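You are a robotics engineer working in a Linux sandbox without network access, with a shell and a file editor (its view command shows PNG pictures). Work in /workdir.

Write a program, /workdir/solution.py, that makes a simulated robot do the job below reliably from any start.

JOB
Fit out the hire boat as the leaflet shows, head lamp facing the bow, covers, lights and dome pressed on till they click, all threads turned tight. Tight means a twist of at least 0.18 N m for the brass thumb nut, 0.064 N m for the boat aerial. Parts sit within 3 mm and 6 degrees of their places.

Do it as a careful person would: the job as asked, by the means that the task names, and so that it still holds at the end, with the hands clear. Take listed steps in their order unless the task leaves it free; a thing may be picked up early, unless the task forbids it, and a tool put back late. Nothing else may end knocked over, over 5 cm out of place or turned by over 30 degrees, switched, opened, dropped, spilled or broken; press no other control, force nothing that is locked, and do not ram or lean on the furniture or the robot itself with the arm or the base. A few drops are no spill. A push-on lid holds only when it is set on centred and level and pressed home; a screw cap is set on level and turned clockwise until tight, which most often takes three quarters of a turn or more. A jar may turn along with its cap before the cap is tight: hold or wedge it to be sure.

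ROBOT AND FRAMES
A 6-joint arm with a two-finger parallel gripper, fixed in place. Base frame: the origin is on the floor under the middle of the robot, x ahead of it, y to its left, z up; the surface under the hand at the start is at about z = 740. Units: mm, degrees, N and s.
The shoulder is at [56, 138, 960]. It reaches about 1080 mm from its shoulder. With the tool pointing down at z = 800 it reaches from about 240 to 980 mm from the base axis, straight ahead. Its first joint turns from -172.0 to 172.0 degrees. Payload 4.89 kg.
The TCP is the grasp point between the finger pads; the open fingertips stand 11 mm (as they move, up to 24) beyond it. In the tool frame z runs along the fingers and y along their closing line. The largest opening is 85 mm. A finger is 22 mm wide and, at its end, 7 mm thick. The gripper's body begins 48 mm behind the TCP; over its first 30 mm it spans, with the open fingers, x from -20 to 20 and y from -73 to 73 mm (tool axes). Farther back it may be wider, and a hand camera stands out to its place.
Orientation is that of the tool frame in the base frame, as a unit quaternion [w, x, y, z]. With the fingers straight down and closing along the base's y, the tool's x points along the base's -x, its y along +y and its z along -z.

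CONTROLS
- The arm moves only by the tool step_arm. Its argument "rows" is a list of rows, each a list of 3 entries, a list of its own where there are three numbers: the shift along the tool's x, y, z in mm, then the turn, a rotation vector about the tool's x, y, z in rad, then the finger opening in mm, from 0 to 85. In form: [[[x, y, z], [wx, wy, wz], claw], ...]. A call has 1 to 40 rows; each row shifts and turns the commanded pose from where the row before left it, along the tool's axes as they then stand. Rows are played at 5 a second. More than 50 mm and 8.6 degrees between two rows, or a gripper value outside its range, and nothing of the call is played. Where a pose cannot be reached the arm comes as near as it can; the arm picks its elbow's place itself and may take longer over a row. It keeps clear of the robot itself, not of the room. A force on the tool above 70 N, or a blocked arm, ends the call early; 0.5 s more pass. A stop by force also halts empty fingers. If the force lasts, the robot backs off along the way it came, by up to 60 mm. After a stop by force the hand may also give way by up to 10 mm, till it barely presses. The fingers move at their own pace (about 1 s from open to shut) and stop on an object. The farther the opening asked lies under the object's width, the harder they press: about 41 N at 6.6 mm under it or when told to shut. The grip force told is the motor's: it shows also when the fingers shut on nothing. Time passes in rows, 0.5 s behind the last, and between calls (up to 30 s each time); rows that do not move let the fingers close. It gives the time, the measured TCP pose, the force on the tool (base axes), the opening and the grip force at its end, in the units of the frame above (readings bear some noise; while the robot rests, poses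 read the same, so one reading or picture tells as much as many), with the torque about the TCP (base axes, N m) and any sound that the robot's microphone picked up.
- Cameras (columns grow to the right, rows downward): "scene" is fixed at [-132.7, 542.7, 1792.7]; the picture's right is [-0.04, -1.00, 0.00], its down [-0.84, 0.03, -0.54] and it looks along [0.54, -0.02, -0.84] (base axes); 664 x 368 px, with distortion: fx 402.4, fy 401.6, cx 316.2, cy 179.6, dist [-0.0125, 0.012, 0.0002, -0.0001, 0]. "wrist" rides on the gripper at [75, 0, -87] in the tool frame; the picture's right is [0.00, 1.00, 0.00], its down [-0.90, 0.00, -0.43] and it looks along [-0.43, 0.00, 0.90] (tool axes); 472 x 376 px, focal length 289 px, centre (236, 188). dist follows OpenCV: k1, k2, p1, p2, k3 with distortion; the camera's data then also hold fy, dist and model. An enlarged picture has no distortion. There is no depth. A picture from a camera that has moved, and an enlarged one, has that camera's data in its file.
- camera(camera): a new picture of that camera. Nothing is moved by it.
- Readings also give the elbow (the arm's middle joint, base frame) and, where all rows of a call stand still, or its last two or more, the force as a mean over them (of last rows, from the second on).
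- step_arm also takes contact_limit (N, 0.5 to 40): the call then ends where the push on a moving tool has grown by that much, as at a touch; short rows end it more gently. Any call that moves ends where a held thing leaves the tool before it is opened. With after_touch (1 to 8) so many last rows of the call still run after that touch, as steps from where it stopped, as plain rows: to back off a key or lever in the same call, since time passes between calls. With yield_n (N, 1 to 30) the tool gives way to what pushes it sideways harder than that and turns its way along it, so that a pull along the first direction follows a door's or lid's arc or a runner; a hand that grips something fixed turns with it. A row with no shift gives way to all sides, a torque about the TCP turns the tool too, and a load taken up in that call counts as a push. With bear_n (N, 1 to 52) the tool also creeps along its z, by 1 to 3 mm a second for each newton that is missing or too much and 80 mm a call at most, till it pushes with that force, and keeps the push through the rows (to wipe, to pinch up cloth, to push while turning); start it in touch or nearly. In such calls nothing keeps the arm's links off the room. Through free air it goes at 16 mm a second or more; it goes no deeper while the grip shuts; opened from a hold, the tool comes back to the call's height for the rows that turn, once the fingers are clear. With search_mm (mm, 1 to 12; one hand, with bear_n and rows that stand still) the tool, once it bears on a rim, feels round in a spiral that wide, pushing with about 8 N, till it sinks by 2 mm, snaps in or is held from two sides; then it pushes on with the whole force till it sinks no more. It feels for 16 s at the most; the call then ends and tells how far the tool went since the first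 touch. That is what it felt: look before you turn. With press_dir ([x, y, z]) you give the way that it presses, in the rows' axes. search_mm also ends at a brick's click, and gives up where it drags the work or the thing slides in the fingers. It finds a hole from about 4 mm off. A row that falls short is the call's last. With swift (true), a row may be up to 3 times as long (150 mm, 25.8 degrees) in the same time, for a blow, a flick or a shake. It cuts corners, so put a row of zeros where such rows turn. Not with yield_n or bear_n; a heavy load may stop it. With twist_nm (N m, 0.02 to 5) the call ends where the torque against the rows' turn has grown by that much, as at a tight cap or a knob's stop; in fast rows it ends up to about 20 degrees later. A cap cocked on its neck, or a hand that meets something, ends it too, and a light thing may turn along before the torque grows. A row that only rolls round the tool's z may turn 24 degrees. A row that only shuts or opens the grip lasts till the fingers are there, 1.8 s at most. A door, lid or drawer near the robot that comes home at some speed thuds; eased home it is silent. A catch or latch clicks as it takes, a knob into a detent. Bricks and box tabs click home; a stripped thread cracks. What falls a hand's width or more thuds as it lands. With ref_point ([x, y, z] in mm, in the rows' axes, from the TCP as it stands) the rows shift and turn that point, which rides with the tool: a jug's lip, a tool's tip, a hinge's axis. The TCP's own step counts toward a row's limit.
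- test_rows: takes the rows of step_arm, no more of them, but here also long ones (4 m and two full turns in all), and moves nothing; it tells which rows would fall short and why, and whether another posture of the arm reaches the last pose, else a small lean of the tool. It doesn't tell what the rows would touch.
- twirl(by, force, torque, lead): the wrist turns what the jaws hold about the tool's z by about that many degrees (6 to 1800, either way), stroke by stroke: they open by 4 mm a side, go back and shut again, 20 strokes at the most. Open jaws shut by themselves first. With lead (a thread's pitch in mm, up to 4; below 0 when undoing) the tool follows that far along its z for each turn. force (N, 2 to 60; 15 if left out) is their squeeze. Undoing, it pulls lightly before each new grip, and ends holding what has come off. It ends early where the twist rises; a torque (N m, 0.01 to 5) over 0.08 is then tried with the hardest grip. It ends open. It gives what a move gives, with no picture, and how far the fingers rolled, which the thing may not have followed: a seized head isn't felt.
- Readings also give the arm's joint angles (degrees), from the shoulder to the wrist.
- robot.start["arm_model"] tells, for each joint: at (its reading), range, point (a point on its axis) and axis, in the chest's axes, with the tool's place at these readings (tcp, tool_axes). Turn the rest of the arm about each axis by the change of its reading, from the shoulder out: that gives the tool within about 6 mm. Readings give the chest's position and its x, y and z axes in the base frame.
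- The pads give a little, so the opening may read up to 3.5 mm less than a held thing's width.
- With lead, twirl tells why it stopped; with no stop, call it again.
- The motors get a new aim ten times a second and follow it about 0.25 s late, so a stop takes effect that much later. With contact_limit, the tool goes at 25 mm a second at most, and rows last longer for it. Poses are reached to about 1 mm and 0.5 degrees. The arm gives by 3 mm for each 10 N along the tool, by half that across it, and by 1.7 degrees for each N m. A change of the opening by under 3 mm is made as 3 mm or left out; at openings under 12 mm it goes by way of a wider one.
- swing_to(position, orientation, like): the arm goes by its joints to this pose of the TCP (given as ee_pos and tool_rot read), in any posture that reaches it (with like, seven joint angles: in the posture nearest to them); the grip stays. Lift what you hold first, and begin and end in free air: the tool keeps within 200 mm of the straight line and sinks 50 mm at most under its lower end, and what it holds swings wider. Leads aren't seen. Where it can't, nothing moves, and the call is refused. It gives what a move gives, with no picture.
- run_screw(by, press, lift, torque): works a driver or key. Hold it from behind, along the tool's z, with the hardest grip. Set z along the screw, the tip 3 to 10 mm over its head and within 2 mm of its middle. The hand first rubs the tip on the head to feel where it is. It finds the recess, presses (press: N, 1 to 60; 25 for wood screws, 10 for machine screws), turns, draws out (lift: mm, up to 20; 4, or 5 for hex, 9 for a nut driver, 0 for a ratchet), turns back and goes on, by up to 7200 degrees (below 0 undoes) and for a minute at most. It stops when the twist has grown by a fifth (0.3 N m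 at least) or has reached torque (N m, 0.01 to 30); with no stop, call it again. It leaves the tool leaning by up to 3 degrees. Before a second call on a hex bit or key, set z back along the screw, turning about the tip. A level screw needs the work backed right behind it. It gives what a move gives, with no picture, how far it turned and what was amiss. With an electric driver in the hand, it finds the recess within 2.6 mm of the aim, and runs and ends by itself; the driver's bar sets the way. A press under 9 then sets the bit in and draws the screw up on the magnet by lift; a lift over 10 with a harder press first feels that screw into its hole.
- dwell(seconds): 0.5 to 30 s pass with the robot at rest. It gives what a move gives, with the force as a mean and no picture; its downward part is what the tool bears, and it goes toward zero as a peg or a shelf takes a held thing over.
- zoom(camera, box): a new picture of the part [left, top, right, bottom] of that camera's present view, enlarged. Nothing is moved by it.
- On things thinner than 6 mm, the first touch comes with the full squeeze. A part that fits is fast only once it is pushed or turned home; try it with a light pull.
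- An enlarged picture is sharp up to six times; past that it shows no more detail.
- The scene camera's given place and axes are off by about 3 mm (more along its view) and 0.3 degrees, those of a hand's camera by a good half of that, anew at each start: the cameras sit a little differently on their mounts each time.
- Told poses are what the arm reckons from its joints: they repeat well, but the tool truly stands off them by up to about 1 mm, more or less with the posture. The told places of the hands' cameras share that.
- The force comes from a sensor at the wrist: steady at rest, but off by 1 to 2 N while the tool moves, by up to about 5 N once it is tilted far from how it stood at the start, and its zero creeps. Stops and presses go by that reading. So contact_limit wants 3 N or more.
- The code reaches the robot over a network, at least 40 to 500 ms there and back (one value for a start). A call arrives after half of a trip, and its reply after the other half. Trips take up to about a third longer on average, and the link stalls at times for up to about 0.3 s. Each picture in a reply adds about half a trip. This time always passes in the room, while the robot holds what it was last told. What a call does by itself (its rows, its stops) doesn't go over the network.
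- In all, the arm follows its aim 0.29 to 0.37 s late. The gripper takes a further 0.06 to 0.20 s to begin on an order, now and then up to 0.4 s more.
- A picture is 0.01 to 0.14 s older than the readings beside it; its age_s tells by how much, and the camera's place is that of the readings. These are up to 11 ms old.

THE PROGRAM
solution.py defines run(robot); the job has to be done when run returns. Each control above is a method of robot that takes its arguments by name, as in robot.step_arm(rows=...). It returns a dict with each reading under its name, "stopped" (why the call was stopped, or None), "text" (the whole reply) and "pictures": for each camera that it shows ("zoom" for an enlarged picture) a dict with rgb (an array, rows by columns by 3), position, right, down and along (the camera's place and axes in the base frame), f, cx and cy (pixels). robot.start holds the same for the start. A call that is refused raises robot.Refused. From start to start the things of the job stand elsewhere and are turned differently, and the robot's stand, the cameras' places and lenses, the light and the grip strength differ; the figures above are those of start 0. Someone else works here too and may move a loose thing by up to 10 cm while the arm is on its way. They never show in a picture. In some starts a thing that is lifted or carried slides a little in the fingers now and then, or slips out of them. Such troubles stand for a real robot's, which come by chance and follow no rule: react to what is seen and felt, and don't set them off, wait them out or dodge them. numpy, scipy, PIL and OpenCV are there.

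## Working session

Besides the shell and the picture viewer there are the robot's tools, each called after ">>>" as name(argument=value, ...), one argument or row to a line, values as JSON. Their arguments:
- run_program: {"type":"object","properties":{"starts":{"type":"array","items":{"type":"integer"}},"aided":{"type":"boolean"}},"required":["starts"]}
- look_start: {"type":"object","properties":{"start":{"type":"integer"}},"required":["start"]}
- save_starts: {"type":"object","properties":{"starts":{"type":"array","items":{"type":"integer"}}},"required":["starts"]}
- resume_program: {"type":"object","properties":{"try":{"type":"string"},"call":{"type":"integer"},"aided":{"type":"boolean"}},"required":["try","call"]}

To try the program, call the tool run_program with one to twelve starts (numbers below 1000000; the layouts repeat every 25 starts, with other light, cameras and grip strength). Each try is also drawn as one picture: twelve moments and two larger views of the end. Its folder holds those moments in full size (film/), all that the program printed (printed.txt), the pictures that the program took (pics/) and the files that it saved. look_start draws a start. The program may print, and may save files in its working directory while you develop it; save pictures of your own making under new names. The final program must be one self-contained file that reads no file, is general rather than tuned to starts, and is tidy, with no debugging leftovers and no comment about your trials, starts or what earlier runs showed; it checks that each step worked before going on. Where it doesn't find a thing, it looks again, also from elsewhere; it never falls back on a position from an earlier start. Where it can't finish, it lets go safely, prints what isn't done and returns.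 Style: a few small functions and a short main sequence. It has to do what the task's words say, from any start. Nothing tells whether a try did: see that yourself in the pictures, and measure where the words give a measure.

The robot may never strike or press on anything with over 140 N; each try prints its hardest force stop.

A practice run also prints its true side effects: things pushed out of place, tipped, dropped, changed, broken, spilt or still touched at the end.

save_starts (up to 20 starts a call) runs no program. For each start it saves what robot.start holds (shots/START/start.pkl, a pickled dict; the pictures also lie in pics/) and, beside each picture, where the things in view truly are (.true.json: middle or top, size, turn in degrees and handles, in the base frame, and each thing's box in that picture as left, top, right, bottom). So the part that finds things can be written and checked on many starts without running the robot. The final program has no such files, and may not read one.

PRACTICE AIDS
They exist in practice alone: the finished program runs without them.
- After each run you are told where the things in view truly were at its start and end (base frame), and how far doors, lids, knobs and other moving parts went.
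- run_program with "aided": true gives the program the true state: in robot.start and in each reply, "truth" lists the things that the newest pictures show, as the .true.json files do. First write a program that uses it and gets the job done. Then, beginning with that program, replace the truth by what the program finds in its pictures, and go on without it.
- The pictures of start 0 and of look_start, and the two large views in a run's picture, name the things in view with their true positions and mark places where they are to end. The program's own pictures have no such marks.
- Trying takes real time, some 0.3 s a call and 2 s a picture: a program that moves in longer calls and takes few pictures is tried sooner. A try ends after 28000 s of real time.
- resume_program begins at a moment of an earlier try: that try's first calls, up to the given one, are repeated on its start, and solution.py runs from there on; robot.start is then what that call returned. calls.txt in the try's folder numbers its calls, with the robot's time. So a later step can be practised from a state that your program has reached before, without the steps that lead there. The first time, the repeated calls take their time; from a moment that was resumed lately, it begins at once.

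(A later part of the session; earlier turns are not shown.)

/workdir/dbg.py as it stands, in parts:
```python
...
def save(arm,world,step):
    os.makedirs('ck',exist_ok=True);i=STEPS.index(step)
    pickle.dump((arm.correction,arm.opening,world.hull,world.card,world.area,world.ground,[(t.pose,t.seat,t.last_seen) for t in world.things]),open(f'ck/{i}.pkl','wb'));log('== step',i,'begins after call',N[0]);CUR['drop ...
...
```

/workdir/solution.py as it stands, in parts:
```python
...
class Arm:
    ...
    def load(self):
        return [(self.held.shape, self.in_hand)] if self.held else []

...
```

```bash
cd /workdir && python3 - <<'E'
from PIL import Image, ImageDraw
import glob,os,re
fs=sorted(glob.glob('runs/033_start244/pics/*.png'),key=lambda f:int(os.path.basename(f).split('_')[0]))
fs=[f for f in fs if 900<=int(os.path.basename(f).split('_')[0])<=1060]
print(len(fs))
W,H=236,188
n=8
im=Image.new('RGB',(W*n,H*((len(fs)+n-1)//n)))
for i,f in enumerate(fs):
    a=Image.open(f).convert('RGB');a.thumbnail((W,H))
    ImageDraw.Draw(a).text((3,3),os.path.basename(f),fill=(255,255,0))
    im.paste(a,((i%n)*W,(i//n)*H))
im.save('/tmp/m244.png')
E
grep -n -i "lamp" solution.py | head -30
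```

```text
44
344:LAMP = Kind("head lamp", Shape([box(0, 0, 29.5, 41.7, 0, 29.8), *LENSES], [rect(0, 0, 12.9, 12.9, 0)[::-1]]), "light",
364:         Step(LAMP, (178, 0, 0), 12, 4.5, click=True),
1433:        if score > 0.3 and (norm(between(thing.pose, T)[3:]) < 90 or thing.kind is LAMP and T[2, 2] > 0.9):
1467:    if thing.kind is LAMP and not grip.skew:
1468:        face_lamp(arm, world)
1496:def face_lamp(arm, world):
1497:    """Tell the held lamp's front from its back by whether the camera sees the lenses."""
```

View /tmp/m244.png

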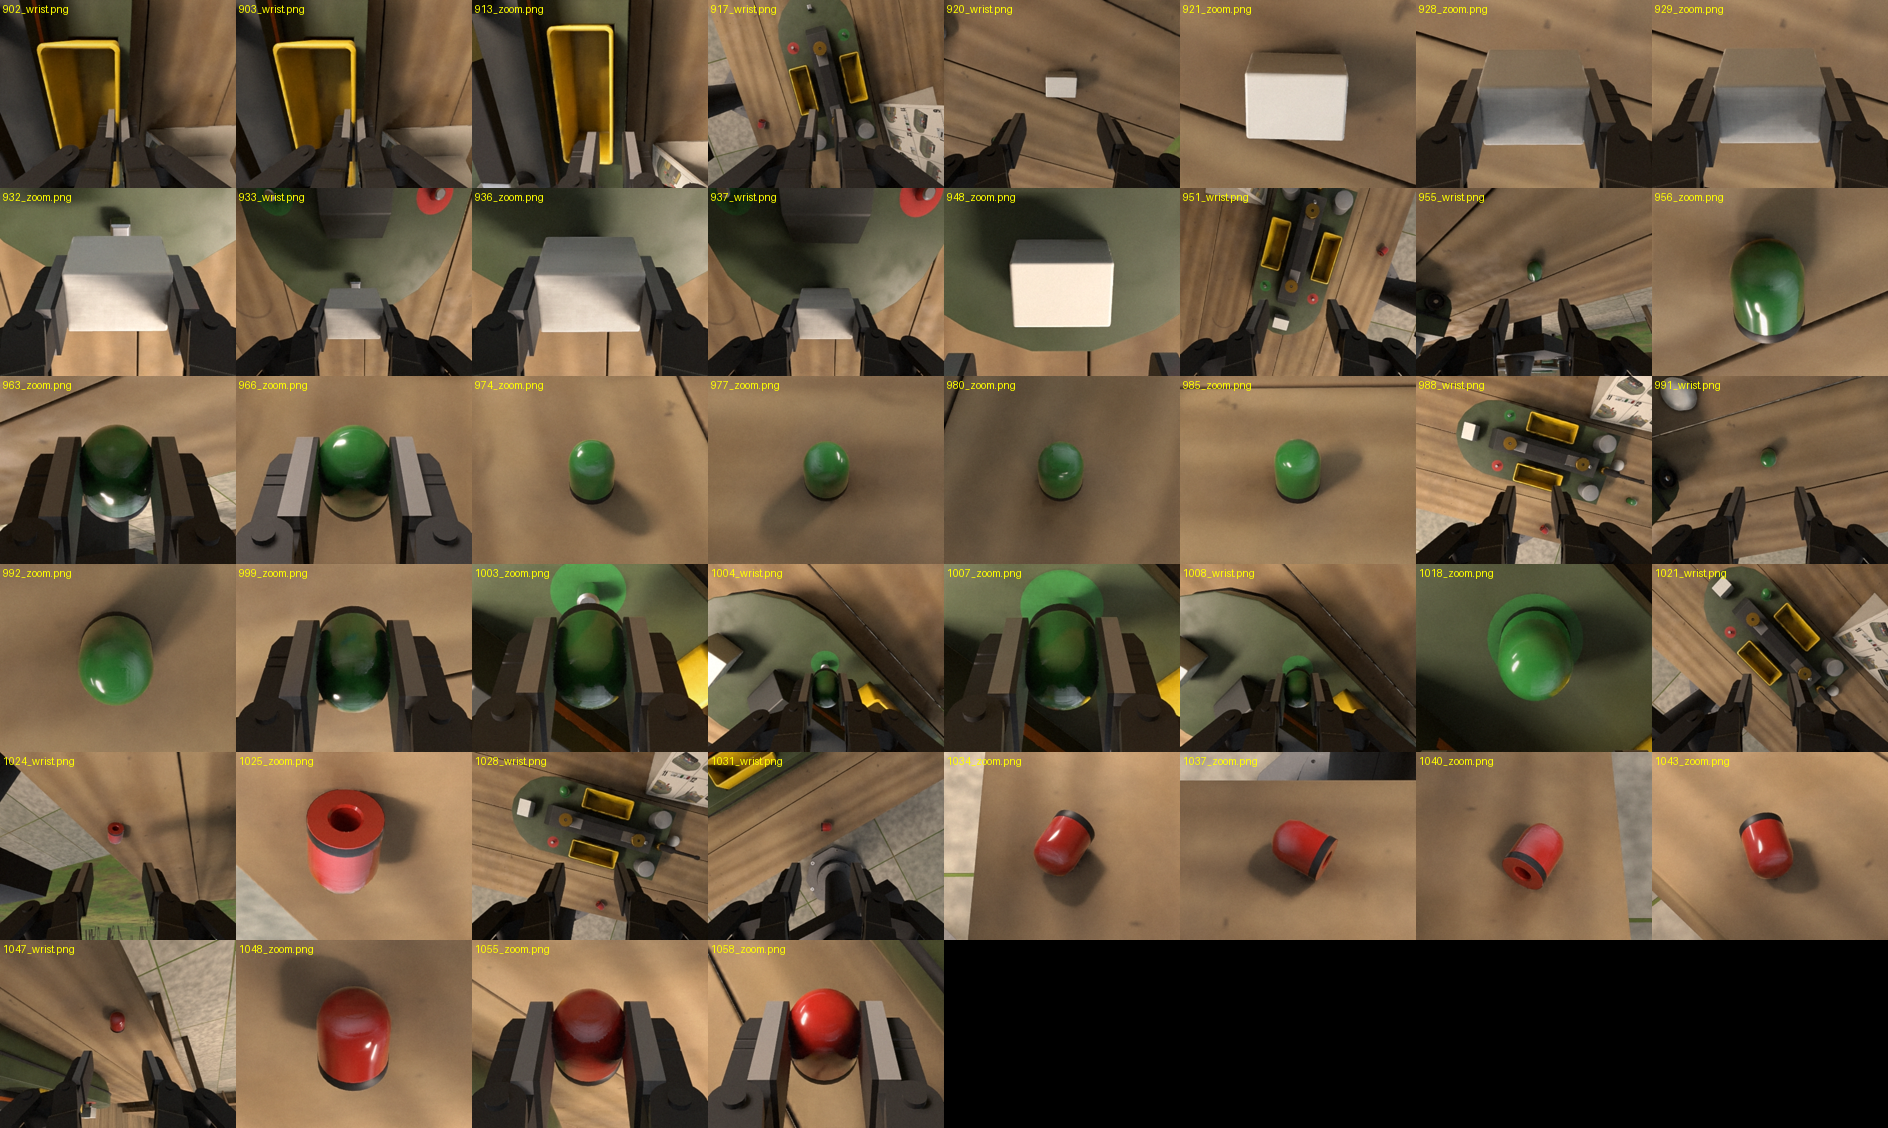

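```bash
cd /workdir && ls runs/033_start244/film && python3 - <<'E'
from PIL import Image, ImageDraw
import glob,os
fs=sorted(glob.glob('runs/033_start244/pics/*.png'),key=lambda f:int(os.path.basename(f).split('_')[0]))
fs=[f for f in fs if int(os.path.basename(f).split('_')[0])>=948 and ('wrist' in f or 'scene' in f)]
print([os.path.basename(f) for f in fs])
E
python3 - <<'E'
import json,glob,os
for f in sorted(glob.glob('/workdir/runs/033_start244/pics/*.json'),key=lambda f:int(os.path.basename(f).split('_')[0])):
    n=int(os.path.basename(f).split('_')[0])
    if 880<=n<=951:
        d=json.load(open(f)); print(os.path.basename(f),[round(x) for x in d['position']],[round(x,2) for x in d['along']])
E
sed -n 1494,1515p solution.py
```

```text
00_0s.png
01_79s.png
02_121s.png
03_200s.png
04_314s.png
05_444s.png
06_695s.png
07_922s.png
08_1186s.png
09_1502s.png
10_1812s.png
11_2182s.png
['951_wrist.png', '955_wrist.png', '988_wrist.png', '991_wrist.png', '1004_wrist.png', '1008_wrist.png', '1021_wrist.png', '1024_wrist.png', '1028_wrist.png', '1031_wrist.png', '1047_wrist.png', '1078_wrist.png', '1081_wrist.png', '1093_wrist.png', '1097_wrist.png', '1112_wrist.png', '1116_wrist.png', '1129_wrist.png', '1133_wrist.png', '1137_wrist.png', '1141_wrist.png']
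880_zoom.json [613, 332, 988] [0.36, -0.23, -0.9]
887_wrist.json [608, 327, 947] [0.37, -0.23, -0.9]
890_wrist.json [751, 18, 997] [-0.03, -0.43, -0.9]
891_wrist.json [751, 18, 997] [-0.03, -0.43, -0.9]
894_wrist.json [749, 19, 978] [-0.02, -0.44, -0.9]
895_wrist.json [749, 19, 978] [-0.02, -0.44, -0.9]
898_wrist.json [749, 19, 978] [-0.02, -0.44, -0.9]
899_wrist.json [749, 19, 978] [-0.02, -0.44, -0.9]
902_wrist.json [748, 20, 978] [-0.0, -0.44, -0.9]
903_wrist.json [748, 20, 978] [-0.0, -0.44, -0.9]
913_zoom.json [755, 21, 1024] [-0.05, -0.45, -0.89]
917_wrist.json [654, -27, 1245] [-0.04, -0.13, -0.99]
920_wrist.json [744, -476, 959] [-0.4, -0.15, -0.9]
921_zoom.json [744, -476, 959] [-0.4, -0.15, -0.9]
928_zoom.json [742, -477, 918] [-0.4, -0.16, -0.9]
929_zoom.json [742, -477, 918] [-0.4, -0.16, -0.9]
932_zoom.json [658, 74, 982] [0.01, 0.46, -0.89]
933_wrist.json [658, 74, 982] [0.01, 0.46, -0.89]
936_zoom.json [657, 76, 959] [0.01, 0.45, -0.89]
937_wrist.json [657, 76, 959] [0.01, 0.45, -0.89]
948_zoom.json [656, 75, 1021] [0.01, 0.45, -0.89]
951_wrist.json [656, -27, 1246] [-0.04, 0.14, -0.99]


def face_lamp(arm, world):
    """Tell the held lamp's front from its back by whether the camera sees the lenses."""
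    ahead, aside, _ = (inv(arm.in_hand) @ CAMERA)[:3, 3]
    if abs(ahead) > 30 > abs(aside):
        arm.in_hand = arm.in_hand @ turn("z", 180 * (ahead > 0))
        view = gauge(arm, world)
        if support(Shape(LENSES), view.tool @ arm.in_hand @ turn("z", 180), view) > 0.4:
            arm.in_hand = arm.in_hand @ turn("z", 180)


def relocate(arm, world):
    """Fit the hull anew to a picture from here, which takes out the arm's own errors."""
    view = arm.look()
    view.margin, others = 2.5, world.bodies([BOAT]) + [(shape, view.tool @ T) for shape, T in arm.load()]
    for reaches in ((), (12, 8, 5), (40, 25, 15, 8, 5)):
        hull = settle(BOAT, level(world.hull, BENCH + DECK), [view], others, reaches)
        spread = np.array((1.5, 1.5, 1, 0.15, 0.15, 0.4)) * (2 if reaches else 1)
        hull = hull @ nudge(fit(HULL_TOP, [view], lambda x, _: hull @ nudge(x), spread, (4, 3, 2, 1.5), others))
        if support(HULL_TOP, hull, view, others) > 0.45:
            world.hull = hull
```

```bash
cd /workdir && python3 - <<'E'
from PIL import Image, ImageDraw
import glob,os
fs=sorted(glob.glob('runs/033_start244/pics/*.png'),key=lambda f:int(os.path.basename(f).split('_')[0]))
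fs=[f for f in fs if int(os.path.basename(f).split('_')[0])>=1060 and 'wrist' in f]
W,H=472,376
n=4
im=Image.new('RGB',(W*n,H*((len(fs)+n-1)//n)))
for i,f in enumerate(fs):
    a=Image.open(f).convert('RGB')
    ImageDraw.Draw(a).text((3,3),os.path.basename(f),fill=(255,255,0))
    im.paste(a,((i%n)*W,(i//n)*H))
im.save('/tmp/m244b.png')
E
```

```text
(no output)
```

View /tmp/m244b.png

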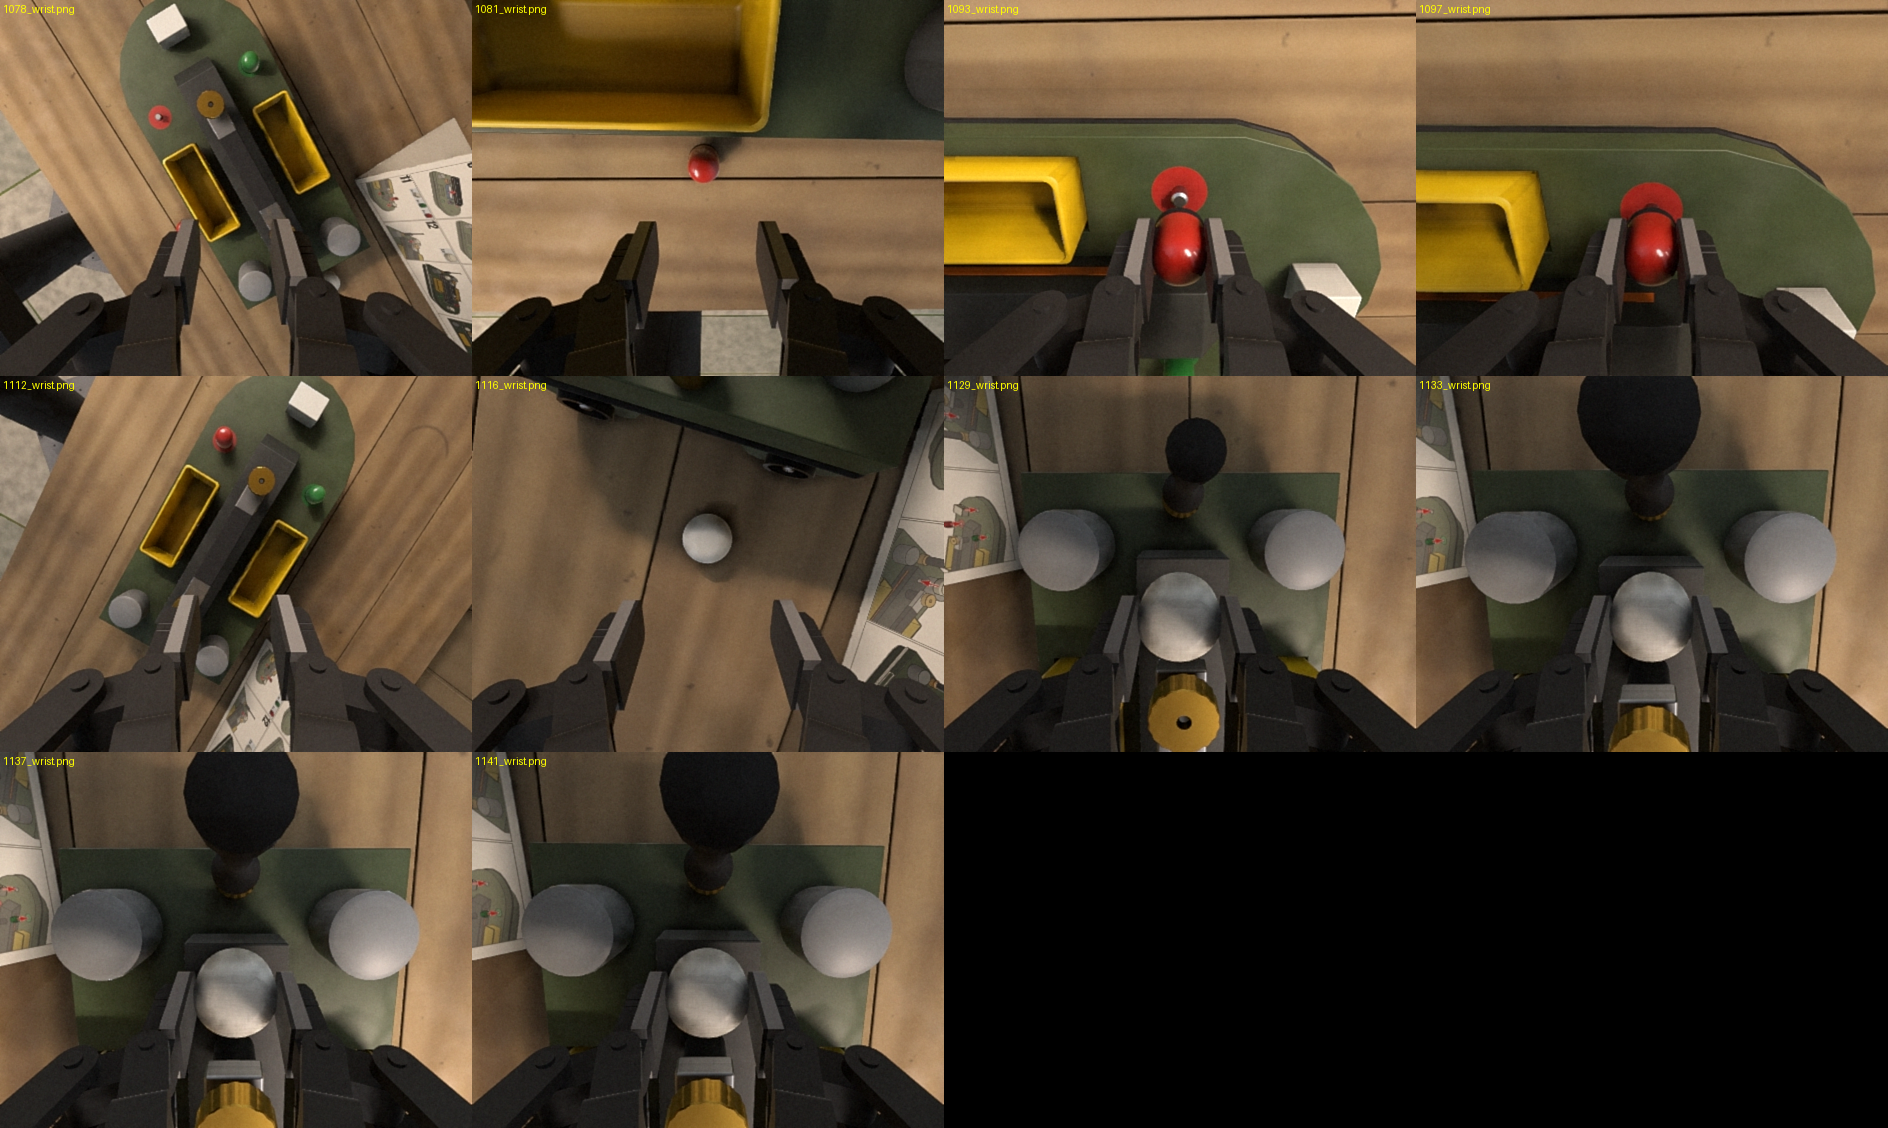

